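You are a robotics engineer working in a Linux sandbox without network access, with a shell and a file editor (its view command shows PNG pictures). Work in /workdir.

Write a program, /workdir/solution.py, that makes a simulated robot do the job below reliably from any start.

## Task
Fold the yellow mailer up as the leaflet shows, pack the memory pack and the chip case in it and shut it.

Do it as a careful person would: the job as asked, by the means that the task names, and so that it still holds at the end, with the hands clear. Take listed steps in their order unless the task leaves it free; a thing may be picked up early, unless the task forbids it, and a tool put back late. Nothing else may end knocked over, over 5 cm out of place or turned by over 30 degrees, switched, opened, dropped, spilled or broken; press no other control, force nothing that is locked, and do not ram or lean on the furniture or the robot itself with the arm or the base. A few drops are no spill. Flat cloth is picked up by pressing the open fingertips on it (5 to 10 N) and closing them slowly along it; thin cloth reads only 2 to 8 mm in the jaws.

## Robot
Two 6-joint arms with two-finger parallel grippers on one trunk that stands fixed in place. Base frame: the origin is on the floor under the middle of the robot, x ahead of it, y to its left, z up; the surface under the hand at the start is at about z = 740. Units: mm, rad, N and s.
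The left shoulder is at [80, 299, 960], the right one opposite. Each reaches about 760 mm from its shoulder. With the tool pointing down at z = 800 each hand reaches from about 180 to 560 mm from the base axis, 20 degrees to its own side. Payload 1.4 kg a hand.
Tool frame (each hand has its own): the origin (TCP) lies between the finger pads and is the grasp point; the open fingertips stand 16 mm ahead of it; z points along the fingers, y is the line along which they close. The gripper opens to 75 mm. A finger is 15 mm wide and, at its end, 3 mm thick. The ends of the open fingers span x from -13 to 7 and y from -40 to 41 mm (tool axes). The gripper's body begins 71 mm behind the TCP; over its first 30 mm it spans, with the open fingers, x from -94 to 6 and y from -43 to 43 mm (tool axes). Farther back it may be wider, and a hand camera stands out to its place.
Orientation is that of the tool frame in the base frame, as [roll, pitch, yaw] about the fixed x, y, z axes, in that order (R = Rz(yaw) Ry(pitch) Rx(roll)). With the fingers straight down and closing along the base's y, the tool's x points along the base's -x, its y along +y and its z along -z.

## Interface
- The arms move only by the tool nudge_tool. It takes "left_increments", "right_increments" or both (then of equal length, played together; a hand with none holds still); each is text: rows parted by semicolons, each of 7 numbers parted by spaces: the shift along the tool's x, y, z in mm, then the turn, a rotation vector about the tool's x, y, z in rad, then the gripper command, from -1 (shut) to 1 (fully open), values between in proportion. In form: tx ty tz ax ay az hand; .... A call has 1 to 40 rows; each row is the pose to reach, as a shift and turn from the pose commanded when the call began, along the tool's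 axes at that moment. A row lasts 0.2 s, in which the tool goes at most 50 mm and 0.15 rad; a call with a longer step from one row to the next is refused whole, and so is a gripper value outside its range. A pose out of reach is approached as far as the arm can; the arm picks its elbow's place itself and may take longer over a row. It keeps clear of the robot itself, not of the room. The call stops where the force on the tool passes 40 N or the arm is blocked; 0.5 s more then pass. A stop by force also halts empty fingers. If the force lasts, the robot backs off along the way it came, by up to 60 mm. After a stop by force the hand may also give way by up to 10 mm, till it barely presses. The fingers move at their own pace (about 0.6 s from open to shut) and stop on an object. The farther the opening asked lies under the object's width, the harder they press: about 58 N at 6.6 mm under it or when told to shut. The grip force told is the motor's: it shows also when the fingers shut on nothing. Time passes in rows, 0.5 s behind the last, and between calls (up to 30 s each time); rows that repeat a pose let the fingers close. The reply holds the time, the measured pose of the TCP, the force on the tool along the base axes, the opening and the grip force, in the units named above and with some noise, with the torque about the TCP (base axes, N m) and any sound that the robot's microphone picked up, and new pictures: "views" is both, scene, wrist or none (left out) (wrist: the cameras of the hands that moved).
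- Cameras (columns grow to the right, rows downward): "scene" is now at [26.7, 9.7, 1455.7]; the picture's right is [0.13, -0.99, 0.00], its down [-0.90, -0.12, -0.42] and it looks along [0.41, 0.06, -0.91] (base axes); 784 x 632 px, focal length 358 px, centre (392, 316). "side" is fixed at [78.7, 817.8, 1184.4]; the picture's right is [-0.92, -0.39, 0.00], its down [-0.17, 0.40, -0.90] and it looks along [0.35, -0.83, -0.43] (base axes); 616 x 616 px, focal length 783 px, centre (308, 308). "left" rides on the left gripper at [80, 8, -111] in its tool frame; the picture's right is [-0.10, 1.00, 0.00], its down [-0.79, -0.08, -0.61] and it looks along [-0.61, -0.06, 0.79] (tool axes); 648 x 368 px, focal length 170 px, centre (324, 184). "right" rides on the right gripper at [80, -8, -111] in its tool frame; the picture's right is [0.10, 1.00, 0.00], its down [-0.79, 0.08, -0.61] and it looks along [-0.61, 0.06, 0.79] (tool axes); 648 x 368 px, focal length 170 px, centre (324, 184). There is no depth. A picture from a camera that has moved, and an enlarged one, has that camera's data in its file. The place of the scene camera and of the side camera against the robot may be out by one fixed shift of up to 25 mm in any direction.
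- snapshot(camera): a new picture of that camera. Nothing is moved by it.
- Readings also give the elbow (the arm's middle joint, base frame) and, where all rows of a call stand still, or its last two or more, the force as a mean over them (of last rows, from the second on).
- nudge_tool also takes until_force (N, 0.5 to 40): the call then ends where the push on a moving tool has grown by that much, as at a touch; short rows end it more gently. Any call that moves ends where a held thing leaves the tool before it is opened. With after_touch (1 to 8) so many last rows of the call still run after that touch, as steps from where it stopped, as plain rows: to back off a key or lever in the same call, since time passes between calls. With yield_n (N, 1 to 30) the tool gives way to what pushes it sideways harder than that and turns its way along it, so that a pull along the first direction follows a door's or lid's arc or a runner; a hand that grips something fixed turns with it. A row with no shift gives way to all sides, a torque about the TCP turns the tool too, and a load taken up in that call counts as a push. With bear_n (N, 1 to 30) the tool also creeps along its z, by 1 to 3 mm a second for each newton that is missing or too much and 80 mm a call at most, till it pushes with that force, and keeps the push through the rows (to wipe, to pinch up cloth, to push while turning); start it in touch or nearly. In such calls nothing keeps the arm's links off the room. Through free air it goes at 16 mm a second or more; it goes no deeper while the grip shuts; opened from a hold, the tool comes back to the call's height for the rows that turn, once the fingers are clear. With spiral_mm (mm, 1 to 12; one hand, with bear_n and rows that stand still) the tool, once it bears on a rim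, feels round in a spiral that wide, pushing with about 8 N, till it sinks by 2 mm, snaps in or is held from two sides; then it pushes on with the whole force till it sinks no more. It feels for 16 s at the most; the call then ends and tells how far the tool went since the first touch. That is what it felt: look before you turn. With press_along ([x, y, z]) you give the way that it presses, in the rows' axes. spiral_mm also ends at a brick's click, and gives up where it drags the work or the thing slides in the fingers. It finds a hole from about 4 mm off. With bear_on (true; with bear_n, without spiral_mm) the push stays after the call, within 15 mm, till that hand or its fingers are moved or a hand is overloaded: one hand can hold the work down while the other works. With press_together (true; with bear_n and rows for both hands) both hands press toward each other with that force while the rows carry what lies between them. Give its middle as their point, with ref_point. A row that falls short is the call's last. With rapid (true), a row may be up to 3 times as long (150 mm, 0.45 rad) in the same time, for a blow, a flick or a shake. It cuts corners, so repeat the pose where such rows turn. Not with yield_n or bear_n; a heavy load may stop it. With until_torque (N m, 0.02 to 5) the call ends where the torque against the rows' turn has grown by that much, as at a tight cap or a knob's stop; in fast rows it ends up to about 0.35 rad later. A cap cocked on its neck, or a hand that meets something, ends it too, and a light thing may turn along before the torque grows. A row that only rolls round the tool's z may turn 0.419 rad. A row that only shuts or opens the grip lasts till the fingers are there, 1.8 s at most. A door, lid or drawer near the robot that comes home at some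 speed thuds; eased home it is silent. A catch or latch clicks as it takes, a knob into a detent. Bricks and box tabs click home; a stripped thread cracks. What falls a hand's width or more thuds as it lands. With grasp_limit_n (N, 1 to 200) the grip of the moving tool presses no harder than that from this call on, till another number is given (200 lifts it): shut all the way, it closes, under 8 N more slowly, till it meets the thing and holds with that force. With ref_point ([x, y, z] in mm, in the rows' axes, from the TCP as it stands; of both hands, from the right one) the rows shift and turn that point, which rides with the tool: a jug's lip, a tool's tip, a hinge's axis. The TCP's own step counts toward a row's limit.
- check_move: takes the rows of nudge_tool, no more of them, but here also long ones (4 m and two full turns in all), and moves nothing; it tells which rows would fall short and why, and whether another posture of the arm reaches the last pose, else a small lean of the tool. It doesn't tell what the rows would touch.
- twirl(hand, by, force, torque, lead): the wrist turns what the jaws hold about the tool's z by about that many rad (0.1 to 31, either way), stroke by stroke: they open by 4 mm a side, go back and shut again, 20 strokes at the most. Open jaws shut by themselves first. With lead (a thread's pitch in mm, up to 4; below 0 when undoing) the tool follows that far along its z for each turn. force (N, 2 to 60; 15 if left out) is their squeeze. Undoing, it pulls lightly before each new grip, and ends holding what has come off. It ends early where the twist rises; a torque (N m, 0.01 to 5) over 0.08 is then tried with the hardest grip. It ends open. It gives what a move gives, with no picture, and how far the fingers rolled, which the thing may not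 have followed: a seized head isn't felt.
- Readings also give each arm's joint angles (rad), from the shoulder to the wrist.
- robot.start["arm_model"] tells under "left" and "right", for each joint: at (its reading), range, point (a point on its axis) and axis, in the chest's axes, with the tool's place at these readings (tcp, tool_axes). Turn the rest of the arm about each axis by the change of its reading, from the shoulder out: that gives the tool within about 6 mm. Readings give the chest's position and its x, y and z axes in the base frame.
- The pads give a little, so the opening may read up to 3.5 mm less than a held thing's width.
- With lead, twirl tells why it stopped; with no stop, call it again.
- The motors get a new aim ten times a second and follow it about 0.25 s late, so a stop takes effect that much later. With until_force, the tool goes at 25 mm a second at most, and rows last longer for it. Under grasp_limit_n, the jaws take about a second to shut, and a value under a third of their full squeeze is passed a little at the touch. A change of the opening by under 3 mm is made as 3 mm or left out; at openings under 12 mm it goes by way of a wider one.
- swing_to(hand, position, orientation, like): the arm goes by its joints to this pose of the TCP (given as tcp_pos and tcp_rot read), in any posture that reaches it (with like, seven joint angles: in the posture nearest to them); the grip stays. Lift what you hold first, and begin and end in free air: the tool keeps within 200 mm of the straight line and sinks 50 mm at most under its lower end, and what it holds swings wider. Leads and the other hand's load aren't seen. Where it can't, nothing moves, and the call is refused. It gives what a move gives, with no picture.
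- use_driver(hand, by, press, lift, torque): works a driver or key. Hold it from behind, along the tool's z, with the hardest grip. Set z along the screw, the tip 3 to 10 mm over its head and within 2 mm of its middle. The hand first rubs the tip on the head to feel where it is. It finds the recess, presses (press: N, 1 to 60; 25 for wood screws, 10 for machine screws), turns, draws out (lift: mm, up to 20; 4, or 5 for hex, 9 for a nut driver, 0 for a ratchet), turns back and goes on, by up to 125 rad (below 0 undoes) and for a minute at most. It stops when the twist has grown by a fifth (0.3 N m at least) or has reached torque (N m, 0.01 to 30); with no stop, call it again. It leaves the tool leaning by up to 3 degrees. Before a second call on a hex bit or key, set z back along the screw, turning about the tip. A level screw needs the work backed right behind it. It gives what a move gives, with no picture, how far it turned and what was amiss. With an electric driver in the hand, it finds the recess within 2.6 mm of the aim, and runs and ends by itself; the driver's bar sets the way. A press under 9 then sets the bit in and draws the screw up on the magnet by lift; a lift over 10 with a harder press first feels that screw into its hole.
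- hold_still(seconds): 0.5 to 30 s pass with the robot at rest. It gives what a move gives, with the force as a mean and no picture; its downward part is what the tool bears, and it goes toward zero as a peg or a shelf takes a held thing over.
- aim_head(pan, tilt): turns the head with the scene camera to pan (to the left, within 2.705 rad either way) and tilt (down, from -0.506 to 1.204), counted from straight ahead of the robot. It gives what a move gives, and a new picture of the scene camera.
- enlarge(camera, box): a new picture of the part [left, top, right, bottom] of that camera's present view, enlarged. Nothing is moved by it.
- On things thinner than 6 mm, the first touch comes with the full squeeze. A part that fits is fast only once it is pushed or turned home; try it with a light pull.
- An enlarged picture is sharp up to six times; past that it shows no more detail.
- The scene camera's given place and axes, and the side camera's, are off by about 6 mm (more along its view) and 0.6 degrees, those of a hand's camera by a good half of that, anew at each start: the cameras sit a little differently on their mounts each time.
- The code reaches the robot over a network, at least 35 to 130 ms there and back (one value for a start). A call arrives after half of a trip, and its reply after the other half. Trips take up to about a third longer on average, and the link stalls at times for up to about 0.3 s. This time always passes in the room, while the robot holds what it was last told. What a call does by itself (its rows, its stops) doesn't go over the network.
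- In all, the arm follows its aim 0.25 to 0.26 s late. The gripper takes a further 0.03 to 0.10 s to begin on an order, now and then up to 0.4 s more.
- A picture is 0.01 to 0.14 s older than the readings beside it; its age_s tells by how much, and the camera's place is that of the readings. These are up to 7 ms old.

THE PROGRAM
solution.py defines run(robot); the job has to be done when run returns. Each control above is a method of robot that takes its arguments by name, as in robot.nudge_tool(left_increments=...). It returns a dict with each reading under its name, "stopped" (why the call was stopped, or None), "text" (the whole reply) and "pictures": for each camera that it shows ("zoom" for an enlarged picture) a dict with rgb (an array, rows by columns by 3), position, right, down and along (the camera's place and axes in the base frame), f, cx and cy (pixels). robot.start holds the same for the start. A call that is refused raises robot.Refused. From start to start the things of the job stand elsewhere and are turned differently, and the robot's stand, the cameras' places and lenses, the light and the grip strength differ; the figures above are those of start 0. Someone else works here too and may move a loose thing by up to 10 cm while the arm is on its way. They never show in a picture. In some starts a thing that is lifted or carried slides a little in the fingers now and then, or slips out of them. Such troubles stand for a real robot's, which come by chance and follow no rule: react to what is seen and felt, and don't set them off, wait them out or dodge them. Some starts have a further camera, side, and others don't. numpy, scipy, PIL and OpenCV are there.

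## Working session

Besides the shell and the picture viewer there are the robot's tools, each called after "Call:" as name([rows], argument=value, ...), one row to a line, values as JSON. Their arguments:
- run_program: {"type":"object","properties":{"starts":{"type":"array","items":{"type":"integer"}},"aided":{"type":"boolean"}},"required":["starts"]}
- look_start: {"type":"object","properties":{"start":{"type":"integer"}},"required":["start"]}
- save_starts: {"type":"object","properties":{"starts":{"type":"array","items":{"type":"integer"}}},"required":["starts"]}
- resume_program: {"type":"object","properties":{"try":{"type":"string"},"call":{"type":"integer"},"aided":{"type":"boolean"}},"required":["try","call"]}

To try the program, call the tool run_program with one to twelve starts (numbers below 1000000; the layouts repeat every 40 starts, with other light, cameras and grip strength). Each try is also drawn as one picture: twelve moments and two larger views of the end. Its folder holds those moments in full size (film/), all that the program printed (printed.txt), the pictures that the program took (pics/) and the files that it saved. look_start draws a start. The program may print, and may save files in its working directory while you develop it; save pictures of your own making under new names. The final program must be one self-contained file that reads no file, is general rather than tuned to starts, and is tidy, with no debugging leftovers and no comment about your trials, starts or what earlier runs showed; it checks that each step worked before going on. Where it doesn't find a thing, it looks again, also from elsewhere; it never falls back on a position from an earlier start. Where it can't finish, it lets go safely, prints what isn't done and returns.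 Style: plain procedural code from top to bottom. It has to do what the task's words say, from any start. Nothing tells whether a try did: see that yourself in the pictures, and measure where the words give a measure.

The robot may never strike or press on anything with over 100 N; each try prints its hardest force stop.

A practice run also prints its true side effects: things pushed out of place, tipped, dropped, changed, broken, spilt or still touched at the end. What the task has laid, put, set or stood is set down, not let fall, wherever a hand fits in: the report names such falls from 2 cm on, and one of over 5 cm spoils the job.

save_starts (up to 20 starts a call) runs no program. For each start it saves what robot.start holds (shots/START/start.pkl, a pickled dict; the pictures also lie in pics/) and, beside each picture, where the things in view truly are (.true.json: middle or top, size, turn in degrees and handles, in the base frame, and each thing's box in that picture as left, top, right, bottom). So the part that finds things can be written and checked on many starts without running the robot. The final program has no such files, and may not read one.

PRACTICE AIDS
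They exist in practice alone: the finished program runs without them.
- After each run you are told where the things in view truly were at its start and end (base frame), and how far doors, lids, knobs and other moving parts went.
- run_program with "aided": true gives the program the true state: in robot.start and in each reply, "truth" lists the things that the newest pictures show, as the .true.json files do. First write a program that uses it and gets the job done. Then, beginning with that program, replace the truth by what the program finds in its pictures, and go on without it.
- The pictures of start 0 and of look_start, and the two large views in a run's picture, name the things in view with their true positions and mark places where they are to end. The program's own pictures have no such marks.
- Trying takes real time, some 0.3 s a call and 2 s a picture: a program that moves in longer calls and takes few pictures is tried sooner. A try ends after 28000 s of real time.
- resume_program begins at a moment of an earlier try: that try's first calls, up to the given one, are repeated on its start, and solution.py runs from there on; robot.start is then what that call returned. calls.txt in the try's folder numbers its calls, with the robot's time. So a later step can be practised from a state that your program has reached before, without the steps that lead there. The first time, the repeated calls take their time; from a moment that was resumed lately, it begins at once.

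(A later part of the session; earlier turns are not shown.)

```bash
cd /workdir; wc -l src/*.py; cat src/a_base.py
```

```text
  347 src/a_base.py
  136 src/b_model.py
  103 src/c_vision.py
  207 src/d_look.py
   89 src/e_cal.py
  561 src/f_steps.py
  132 src/g_run.py
 1575 total
"""Fold the yellow mailer, pack the memory pack and the chip case in it and shut it."""

import re
from collections import namedtuple

import cv2
import numpy as np
from scipy.ndimage import map_coordinates
from scipy.optimize import least_squares
from scipy.spatial.transform import Rotation

HANDS = ("left", "right")
OTHER = dict(left="right", right="left")
SIDE = dict(left=-1, right=1)
TABLE_Z = 740.0
CARD = 2.8
# Per item: its size, the mix of log colours by which it stands out and the least contrast that this has to give;
# the hand that takes it, that hand's lean and its place along the item; its place, turn and tilt in the mailer.
ITEMS = {
    "memory pack": dict(size=(120, 36, 16), tint=(1, -1.5, 0.5), contrast=0.035,
                        hand="left", lean=15, along=5, place=(0, 7, 1.4), turn=180, tilt=16),
    "chip case": dict(size=(72, 48, 17), tint=(-1, 0, 0), contrast=0.2,
                      hand="right", lean=30, along=10, place=(0, 6, 17.4), turn=-90, tilt=0)}

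arms = {}    # per hand: kinematics, calibration and the state of its command
world = {}   # the robot, the scene camera and what is known of the mailer


class Trouble(Exception):
    """A step did not go as planned."""


# ---------------------------------------------------------------- geometry

def unit(v):
    return np.asarray(v, float) / np.linalg.norm(v)


def pose(position, rotation=np.eye(3)):
    T = np.eye(4)
    T[:3, :3] = rotation
    T[:3, 3] = position
    return T


def spin(rotation_vector):
    return cv2.Rodrigues(np.asarray(rotation_vector, float))[0]


def rotvec(rotation):
    return Rotation.from_matrix(rotation).as_rotvec()


def twist(x):
    return pose(x[:3], spin(x[3:6]))


def about(point, axis, angle):
    R = spin(np.asarray(axis, float) * angle)
    return pose(point - R @ point, R)


def flat_pose(x, y, yaw, height=CARD / 2):
    return twist([x, y, TABLE_Z + height, 0, 0, np.radians(yaw)])


def yaw_of(T):
    return np.degrees(np.arctan2(T[1, 0], T[0, 0]))


def inverse(T):
    return pose(-T[:3, :3].T @ T[:3, 3], T[:3, :3].T)


def carry(T, points):
    return np.asarray(points, float) @ T[:3, :3].T + T[:3, 3]


def difference(A, B):
    """The shift and turn that lead from B to A."""
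    return np.r_[A[:3, 3] - B[:3, 3], rotvec(A[:3, :3] @ B[:3, :3].T)]


def close(A, B, distance, degrees):
    d = difference(A, B)
    return np.linalg.norm(d[:3]) < distance and np.linalg.norm(d[3:]) < np.radians(degrees)


def blend(A, B, t):
    d = difference(B, A) * t
    return pose(A[:3, 3] + d[:3], spin(d[3:]) @ A[:3, :3])


# ---------------------------------------------------------------- arms
# A hand's pose is that of the end of its fingertips, with the tool's axes.
# A stance is such a pose, the push to give there (force and moment) and the opening of the jaws.

Stance = namedtuple("Stance", "pose push jaws")

JOINTS = [0, 1, 3, 4, 5, 6]
TIP = pose([0.5, 0, 16])
USUAL_POSTURE = np.array([0.3, 0.6, 1.5, 0.8, 1.57, 0.0])
NO_PUSH = np.zeros(6)
OPEN = 75.0
# A joint moves only while its command leads it by its friction, and gives under load like a spring.
FRICTION = np.array([7.0, 16.5, 16.0, 15.0, 14.5, 14.0]) / 1000
FRICTION_AT_REACH = np.array([0.0, 15.0, 0.0, 0.0, 0.0, 0.0]) / 1000
SAG = np.array([0.0, -3.2, -3.2, -0.6, -1.0, 0.5]) / 1000
STIFFNESS = np.array([80.0, 80.0, 80.0, 10.0, 10.0, 10.0]) * 1000
MOST_TRIM = np.array([0.04, 0.04, 0.04, 0.12, 0.12, 0.05])


def joint_chain(arm, q):
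    """The TCP's pose at these joint angles, and its Jacobian."""
    T = np.eye(4)
    axes, points = [], []
    for axis, point, angle in zip(arm["axes"], arm["points"], q - arm["at"]):
        axes.append(T[:3, :3] @ axis)
        points.append(carry(T, point))
        T = T @ about(point, axis, angle)
    T = T @ arm["tcp"]
    return T, np.vstack([np.cross(axes, T[:3, 3] - points).T, np.transpose(axes)])


def solve_chain(arm, T, q):
    """Joint angles near q that put the TCP at T, or None."""
    weight = np.array([1, 1, 1, 300, 300, 300])
    for _ in range(60):
        now, jacobian = joint_chain(arm, q)
        error = difference(T, now) * weight
        if np.abs(error).max() < 0.02:
            return q
        jacobian = jacobian * weight[:, None]
        step = np.linalg.solve(jacobian.T @ jacobian + 4 * np.eye(6), jacobian.T @ error)
        q = q + step * min(1, 0.3 / np.abs(step).max())
    return None


def tip_at(arm, q):
    """Where the fingertips truly are at these joint readings."""
    return arm["base"] @ joint_chain(arm, q + arm["offsets"])[0] @ TIP


def joints_for(arm, T, q=USUAL_POSTURE):
    """The joint readings near q at which the fingertips truly are at T, or None out of reach."""
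    q = solve_chain(arm, inverse(arm["base"]) @ T @ inverse(TIP), q + arm["offsets"])
    if q is None:
        return None
    q = q - arm["offsets"]
    if np.any(q < arm["range"][:, 0] + 0.04) or np.any(q > arm["range"][:, 1] - 0.04) or q[2] < 0.3:
        return None
    return q


def tip(hand):
    return tip_at(arms[hand], arms[hand]["q"])


def aim(hand):
    """The stance that the hand was last sent to, without its push."""
    return Stance(tip_at(arms[hand], arms[hand]["goal"]), NO_PUSH, arms[hand]["jaws"])


def take_readings(reply):
    for hand, arm in arms.items():
        read = pose(reply[hand + "_tcp_pos"], Rotation.from_euler("xyz", reply[hand + "_tcp_rot"]).as_matrix())
        rough = np.array(reply[hand + "_joint angles"])[JOINTS]
        q = solve_chain(arm, read, rough)
        arm.update(q=rough if q is None else q, gap=reply[hand + "_finger_gap"])
    world["clicks"] += len(re.findall(r"heard:.*click", reply["text"]))
    return reply


def relax(*hands):
    """Take the place where a hand has got to as its goal."""
    for hand in hands:
        arms[hand].update(goal=arms[hand]["q"], slack=np.zeros(6), trim=np.zeros(6))


def set_up_arms(robot):
    start = robot.start
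    world.update(robot=robot, clicks=0, packed={})
    chest = pose(start["chest position"], Rotation.from_matrix(np.transpose(start["chest axes"])).as_matrix())
    for hand, side in SIDE.items():
        model = start["arm_model"][hand]
        camera_axes = [[0.098 * side, -0.787, -0.609], [0.995, 0.077 * side, 0.06 * side], [0, -0.612, 0.791]]
        bracket = inverse(TIP) @ pose([80.4, -7.8 * side, -111], Rotation.from_matrix(camera_axes).as_matrix())
        arms[hand] = dict(
            axes=np.array([chest[:3, :3] @ unit(model["axis"][j]) for j in JOINTS]),
            points=carry(chest, model["point"])[JOINTS],
            at=np.array(model["at"])[JOINTS],
            range=np.array(model["range"])[JOINTS],
            tcp=chest @ pose(model["tcp"], Rotation.from_matrix(np.transpose(model["tool_axes"])).as_matrix()),
            bracket=bracket, mount=bracket, base=np.eye(4), offsets=np.zeros(6), sightings=[], touches=[],
            push=NO_PUSH, jaws=OPEN)
    take_readings(start)
    relax(*HANDS)
    for arm in arms.values():
        arm["command"] = np.r_[arm["q"], 1]


def renew_commands():
    """Rows count from the commanded pose, which a stop leaves uncertain; this sets it anew. For free air only."""
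    for hand, arm in arms.items():
        T = joint_chain(arm, arm["command"][:6])[0]
        take_readings(world["robot"].swing_to(
            hand=hand, position=T[:3, 3].tolist(), orientation=Rotation.from_matrix(T[:3, :3]).as_euler("xyz").tolist(),
            like=np.insert(arm["q"], 2, 0).tolist()))


def commanded_step(hand, start, end):
    return inverse(joint_chain(arms[hand], start[:6])[0]) @ joint_chain(arms[hand], end[:6])[0]


def in_short_steps(rows):
    """These rows (per hand, six joint angles and the gripper command), with more put in where steps are long."""
    last, short = {hand: arms[hand]["command"] for hand in rows[0]}, []
    for row in rows:
        steps = [commanded_step(hand, last[hand], row[hand]) for hand in row]
        size = max(max(np.linalg.norm(T[:3, 3]) / 46, np.linalg.norm(rotvec(T[:3, :3])) / 0.14) for T in steps)
        parts = int(size) + 1
        for k in range(1, parts + 1):
            short.append({hand: last[hand] + (row[hand] - last[hand]) * k / parts for hand in row})
        last = row
    return short


def send(rows, options):
    """Send rows to the robot in as few calls as it takes."""
    while rows:
        rows = in_short_steps(rows)
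        texts, taken = {hand: [] for hand in rows[0]}, 0
        for row in rows[:40]:
            moves = {hand: commanded_step(hand, arms[hand]["command"], row[hand]) for hand in row}
            if any(np.linalg.norm(rotvec(T[:3, :3])) > 2.4 for T in moves.values()):
                break
            for hand, T in moves.items():
                texts[hand].append(" ".join("%.5f" % x for x in (*T[:3, 3], *rotvec(T[:3, :3]), row[hand][6])))
            taken += 1
        increments = {hand + "_increments": ";".join(text) for hand, text in texts.items()}
        reply = take_readings(world["robot"].nudge_tool(**increments, **options))
        if not reply["stopped"] and "out of reach" not in reply["text"]:
            for hand, command in rows[taken - 1].items():
                arms[hand]["command"] = command
            rows = rows[taken:]
            continue
        # A stop sets the command of both arms back to where they are.
        standing = {hand: arm["command"] for hand, arm in arms.items()}
        let_go = re.search(r"row (\d+).*held thing left", reply["text"])
        done = min(int(let_go[1]) if let_go else 0, len(rows) - 1)
        for hand, arm in arms.items():
            arm["command"] = np.r_[arm["q"], rows[done].get(hand, standing[hand])[6]]
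        if not let_go:
            relax(*HANDS)
            for arm in arms.values():
                arm["push"] = NO_PUSH
            raise Trouble("the arms were stopped (%s)" % (reply["stopped"] or "out of reach"))
        rows = [{**standing, **row} for row in rows[done:]]


def play(paths, repeats=1, **options):
    """Run joint paths (per hand, one entry a row), leading each joint by its friction and by the push wanted."""
    rows = [{} for _ in range(max(len(path) for path in paths.values()) + repeats)]
    for hand, path in paths.items():
        arm = arms[hand]
        for row, (q, push, jaws) in zip(rows, path + [path[-1]] * len(rows)):
            arm.update(slack=np.clip(arm["slack"] + (q - arm["goal"]) / 0.002, -1, 1), goal=q, push=push, jaws=jaws)
            T, jacobian = joint_chain(arm, q + arm["offsets"])
            torque = jacobian.T @ np.r_[push[:3], push[3:] + np.cross(T[:3, :3] @ TIP[:3, 3], push[:3])]
            friction = (FRICTION + FRICTION_AT_REACH * np.sin(q[1])) * arm["slack"]
            row[hand] = np.r_[q + SAG + arm["trim"] + friction + torque / STIFFNESS, 2 * jaws / OPEN - 1]
    send(rows, options)


def reachable_joints(hand, T, q=USUAL_POSTURE):
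    q = joints_for(arms[hand], T, q)
    if q is None:
        raise Trouble("the %s hand cannot reach %s" % (hand, np.round(T[:3, 3])))
    return q


def straight(hand, way, speed):
    """The joint path that takes a hand straight through these stances at this speed (mm/s)."""
    q, path = arms[hand]["goal"], []
    last = aim(hand)._replace(push=arms[hand]["push"])
    for step in way:
        d, more_push = difference(step.pose, last.pose), step.push - last.push
        length = max(np.linalg.norm(d[:3]), 150 * np.linalg.norm(d[3:]), 2 * np.linalg.norm(more_push[:3]))
        count = int(length / (0.2 * speed)) + 1
        for t in np.arange(1, count + 1) / count:
            q = reachable_joints(hand, blend(last.pose, step.pose, t), q)
            path.append((q, last.push + more_push * t, last.jaws + (step.jaws - last.jaws) * t))
        last = step
    return path


def move(ways, speed=120):
    """Move one hand or both, each through its list of stances."""
    play({hand: straight(hand, way, speed) for hand, way in ways.items()})


def go(hand, way, speed=120):
    move({hand: way}, speed)


def swing(stances):
    """Move one hand or both to a stance by the joints; for free air only."""
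    paths = {}
    for hand, target in stances.items():
        start, end = arms[hand]["goal"], reachable_joints(hand, target.pose)
        count = int(np.max(np.abs(end - start) / [0.09, 0.09, 0.11, 0.13, 0.13, 0.13])) + 2
        paths[hand] = [(q, NO_PUSH, target.jaws) for q in np.linspace(start, end, count + 1)[1:]]
    play(paths)


def follow(ways, speed=60):
    """Go through stances one by one, making up for what the load holds a hand back."""
    for steps in zip(*ways.values()):
        move({hand: [step] for hand, step in zip(ways, steps)}, speed)
        for hand in ways:
            arm = arms[hand]
            arm["trim"] = np.clip(arm["trim"] + 0.7 * (arm["goal"] - arm["q"]), -MOST_TRIM, MOST_TRIM)


def drop_trim(hand):
    arms[hand]["trim"] = np.zeros(6)


def settle(hand):
    """Bring a hand that is in free air exactly to where it was sent."""
    arm = arms[hand]
    for _ in range(4):
        if close(aim(hand).pose, tip(hand), 0.8, 5):
            return
        error = arm["goal"] - arm["q"]
        back = (error * arm["slack"] < 0.001) & (np.abs(error) > 0.0015)
        arm["trim"] = np.where(back, 0.5 * error, arm["trim"] + error)
        arm["slack"] = np.where(back, 0.85 * np.sign(error), arm["slack"])
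        play({hand: [(arm["goal"], NO_PUSH, arm["jaws"])]})


def grip(hand, jaws, force=200):
    play({hand: [(arms[hand]["goal"], arms[hand]["push"], jaws)]}, repeats=3, grasp_limit_n=force)


def wait(seconds):
    take_readings(world["robot"].hold_still(seconds=seconds))
```

```bash
cd /workdir; cat src/b_model.py
```

```text
# ---------------------------------------------------------------- the mailer
# Mailer frame: origin in the middle of the floor, u to the right, v toward the lid, z up.

def both_halves(half):
    return half + [(-u, v) for u, v in half[::-1]]


def mailer_panels():
    """Each panel's parent, a point of its crease, the way it leads off from there and its flat outline."""
    panels = {
        "floor": (None, None, None, both_halves([(90.8, -51.5), (90.8, 51.5)])),
        "front": ("floor", (0, -51.5), (0, -1), both_halves([(0, -101), (7, -103.5), (10, -110.3), (87.5, -110.3), (87.5, -51.5)])),
        "back": ("floor", (0, 51.5), (0, 1), both_halves([(87.5, 51.5), (87.5, 110.6)])),
        "lid": ("back", (0, 110.6), (0, 1), both_halves([(79.2, 110.6), (79.2, 210.4)])),
        "tuck": ("lid", (0, 210.4), (0, 1), both_halves([(74.7, 210.4), (74.7, 240.6), (72.6, 250.2), (63.9, 259.3), (53.7, 262.2)]))}
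    ear = [(87.5, 54.5), (130.3, 54.5), (134.4, 58.6), (134.4, 92.3), (109.5, 106.6), (87.5, 108.3)]
    flaps = {
        "front ear": ("front", 87.5, [(u, -v) for u, v in ear[::-1]]),
        "back ear": ("back", 87.5, ear),
        "wing": ("lid", 79.2, [(79.2, 112.8), (87.9, 114.1), (97.1, 118.1), (107.5, 126.2), (118, 138), (129, 154.5),
                               (129, 185.4), (79.2, 202.9)]),
        "outer": ("floor", 90.8, [(90.8, -52.9), (149.8, -52.9), (149.8, 52.9), (90.8, 52.9)]),
        "top": ("outer", 149.8, [(149.8, -49), (156.5, -49), (156.5, 49), (149.8, 49)]),
        "inner": ("top", 156.5, [(156.5, -49), (212.9, -45.8), (212.9, -10), (216.5, -9), (216.5, 9), (212.9, 10),
                                 (212.9, 45.8), (156.5, 49)])}
    for hand, side in zip(HANDS, (-1, 1)):
        for name, (parent, u, outline) in flaps.items():
            panels[hand + " " + name] = (parent if parent in panels else hand + " " + parent, (side * u, 0), (side, 0),
                                         [(side * u, v) for u, v in outline[::side]])
    return panels


PANELS = mailer_panels()


def panel_poses(folds):
    """What carries each panel from the flat blank to its place at these folds (degrees), in the mailer frame."""
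    poses = {}
    for name, (parent, point, way, _) in PANELS.items():
        poses[name] = np.eye(4) if parent is None else poses[parent] @ about(
            np.array([*point, 0.0]), [way[1], -way[0], 0], np.radians(folds[name]))
    return poses


def free_edges():
    """Points along the free edges of the flat blank, and the way that each edge runs with the card on its left."""
    runs = [
        [(10, -110.3), (87.5, -110.3)],
        [(87.5, -108.3), (109.5, -106.6), (134.4, -92.3), (134.4, -58.6), (130.3, -54.5)],
        [(134, -52.9), (149.8, -52.9)], [(149.8, -49), (212.9, -45.8), (212.9, -10.5)],
        [(212.9, 10.5), (212.9, 45.8), (149.8, 49)], [(149.8, 52.9), (134, 52.9)],
        [(130.3, 54.5), (134.4, 58.6), (134.4, 92.3), (109.5, 106.6), (87.5, 108.3)],
        [(80, 112.8), (87.9, 114.1), (97.1, 118.1), (107.5, 126.2), (118, 138), (129, 154.5), (129, 185.4), (80, 202.9)],
        [(74.7, 210.4), (74.7, 240.6), (72.6, 250.2), (63.9, 259.3), (53.7, 262.2), (0, 262.2)],
        [(81.6, -10.8), (81.6, 10.8), (86.2, 10.8), (86.2, -10.8), (81.6, -10.8)]]
    points, tangents = [], []
    for corners in runs:
        for a, b in zip(np.array(corners), np.array(corners[1:])):
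            count = max(1, int(np.linalg.norm(b - a) / 4))
            for side in (1, -1):
                for t in (np.arange(count) + 0.5) / count:
                    points.append([*((a + t * (b - a)) * [side, 1]), CARD / 2])
                    tangents.append([*(unit(b - a) * [1, side]), 0])
    return np.array(points), np.array(tangents)


BLANK_POINTS, BLANK_TANGENTS = free_edges()


# ---------------------------------------------------------------- stances
# Stances are written in the mailer frame as for the right hand, and mirrored for the left.

U, V, UP = np.eye(3)
FRONT_CREASE, BACK_CREASE, SIDE_CREASE = -51.5 * V, 51.5 * V, 90.8 * U
WORK = flat_pose(380, 0, -90)       # where the mailer is folded
ASKEW = flat_pose(380, 0, -43)      # where both hands have room for the first fold


def ray(way, angle):
    """The level direction way, raised by this angle (degrees)."""
    return way * np.cos(np.radians(angle)) + UP * np.sin(np.radians(angle))


def bearing(angle):
    return U * np.cos(np.radians(angle)) + V * np.sin(np.radians(angle))


def leaning(lean, toward, camera):
    """The axes of a hand that leans from upright toward one bearing, with its camera toward another."""
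    z = -ray(bearing(toward), 90 - lean)
    y = unit(np.cross(z, bearing(camera)))
    return np.c_[np.cross(y, z), y, z]


def stance(hand, point, axes, push=(0, 0, 0), jaws=0, finger=0, lever=(0, 0, 0), frame=None):
    """With finger 1 or -1 that finger is on the point, not the middle; the push acts lever away from there."""
    frame = world["box"] if frame is None else frame
    pad = finger * jaws / 2 * axes[:, 1]
    T, force, moment = pose(point - pad, axes), np.array(push, float), np.cross(pad + lever, push)
    if hand == "left":
        T = np.diag([-1, 1, 1, 1]) @ T @ np.diag([1, -1, 1, 1])
        force, moment = force * [-1, 1, 1], moment * [1, -1, -1]
    return Stance(frame @ T, np.r_[frame[:3, :3] @ force, frame[:3, :3] @ moment], jaws)


def moved(hand, start, *shifts):
    """Stances without push that lie by these shifts off another."""
    shifts = [world["box"][:3, :3] @ (np.array(shift, float) * [SIDE[hand], 1, 1]) for shift in shifts]
    return [Stance(pose(shift) @ start.pose, NO_PUSH, start.jaws) for shift in shifts]


def drawn_back(start, distance):
    """The stance without push that lies this far back along the fingers."""
    return Stance(start.pose @ pose([0, 0, -distance]), NO_PUSH, start.jaws)


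def rest(*hands):
    """Swing hands out to the sides, clear of the scene camera's view."""
    swing({hand: stance(hand, [385, -150, 190], leaning(0, 0, -90), frame=WORK) for hand in hands})


def approach(hand, target, *shifts):
    """Come from rest toward a stance, by way of places that lie by these shifts off it."""
    first, *others = moved(hand, target, *shifts)
    swing({hand: first})
    if others:
        go(hand, others)


def leave(hand, *shifts):
    """Stop pushing and go back to rest, by way of places that lie by these shifts off the present one."""
    drop_trim(hand)
    go(hand, moved(hand, aim(hand), (0, 0, 0), *shifts))
    rest(hand)
```

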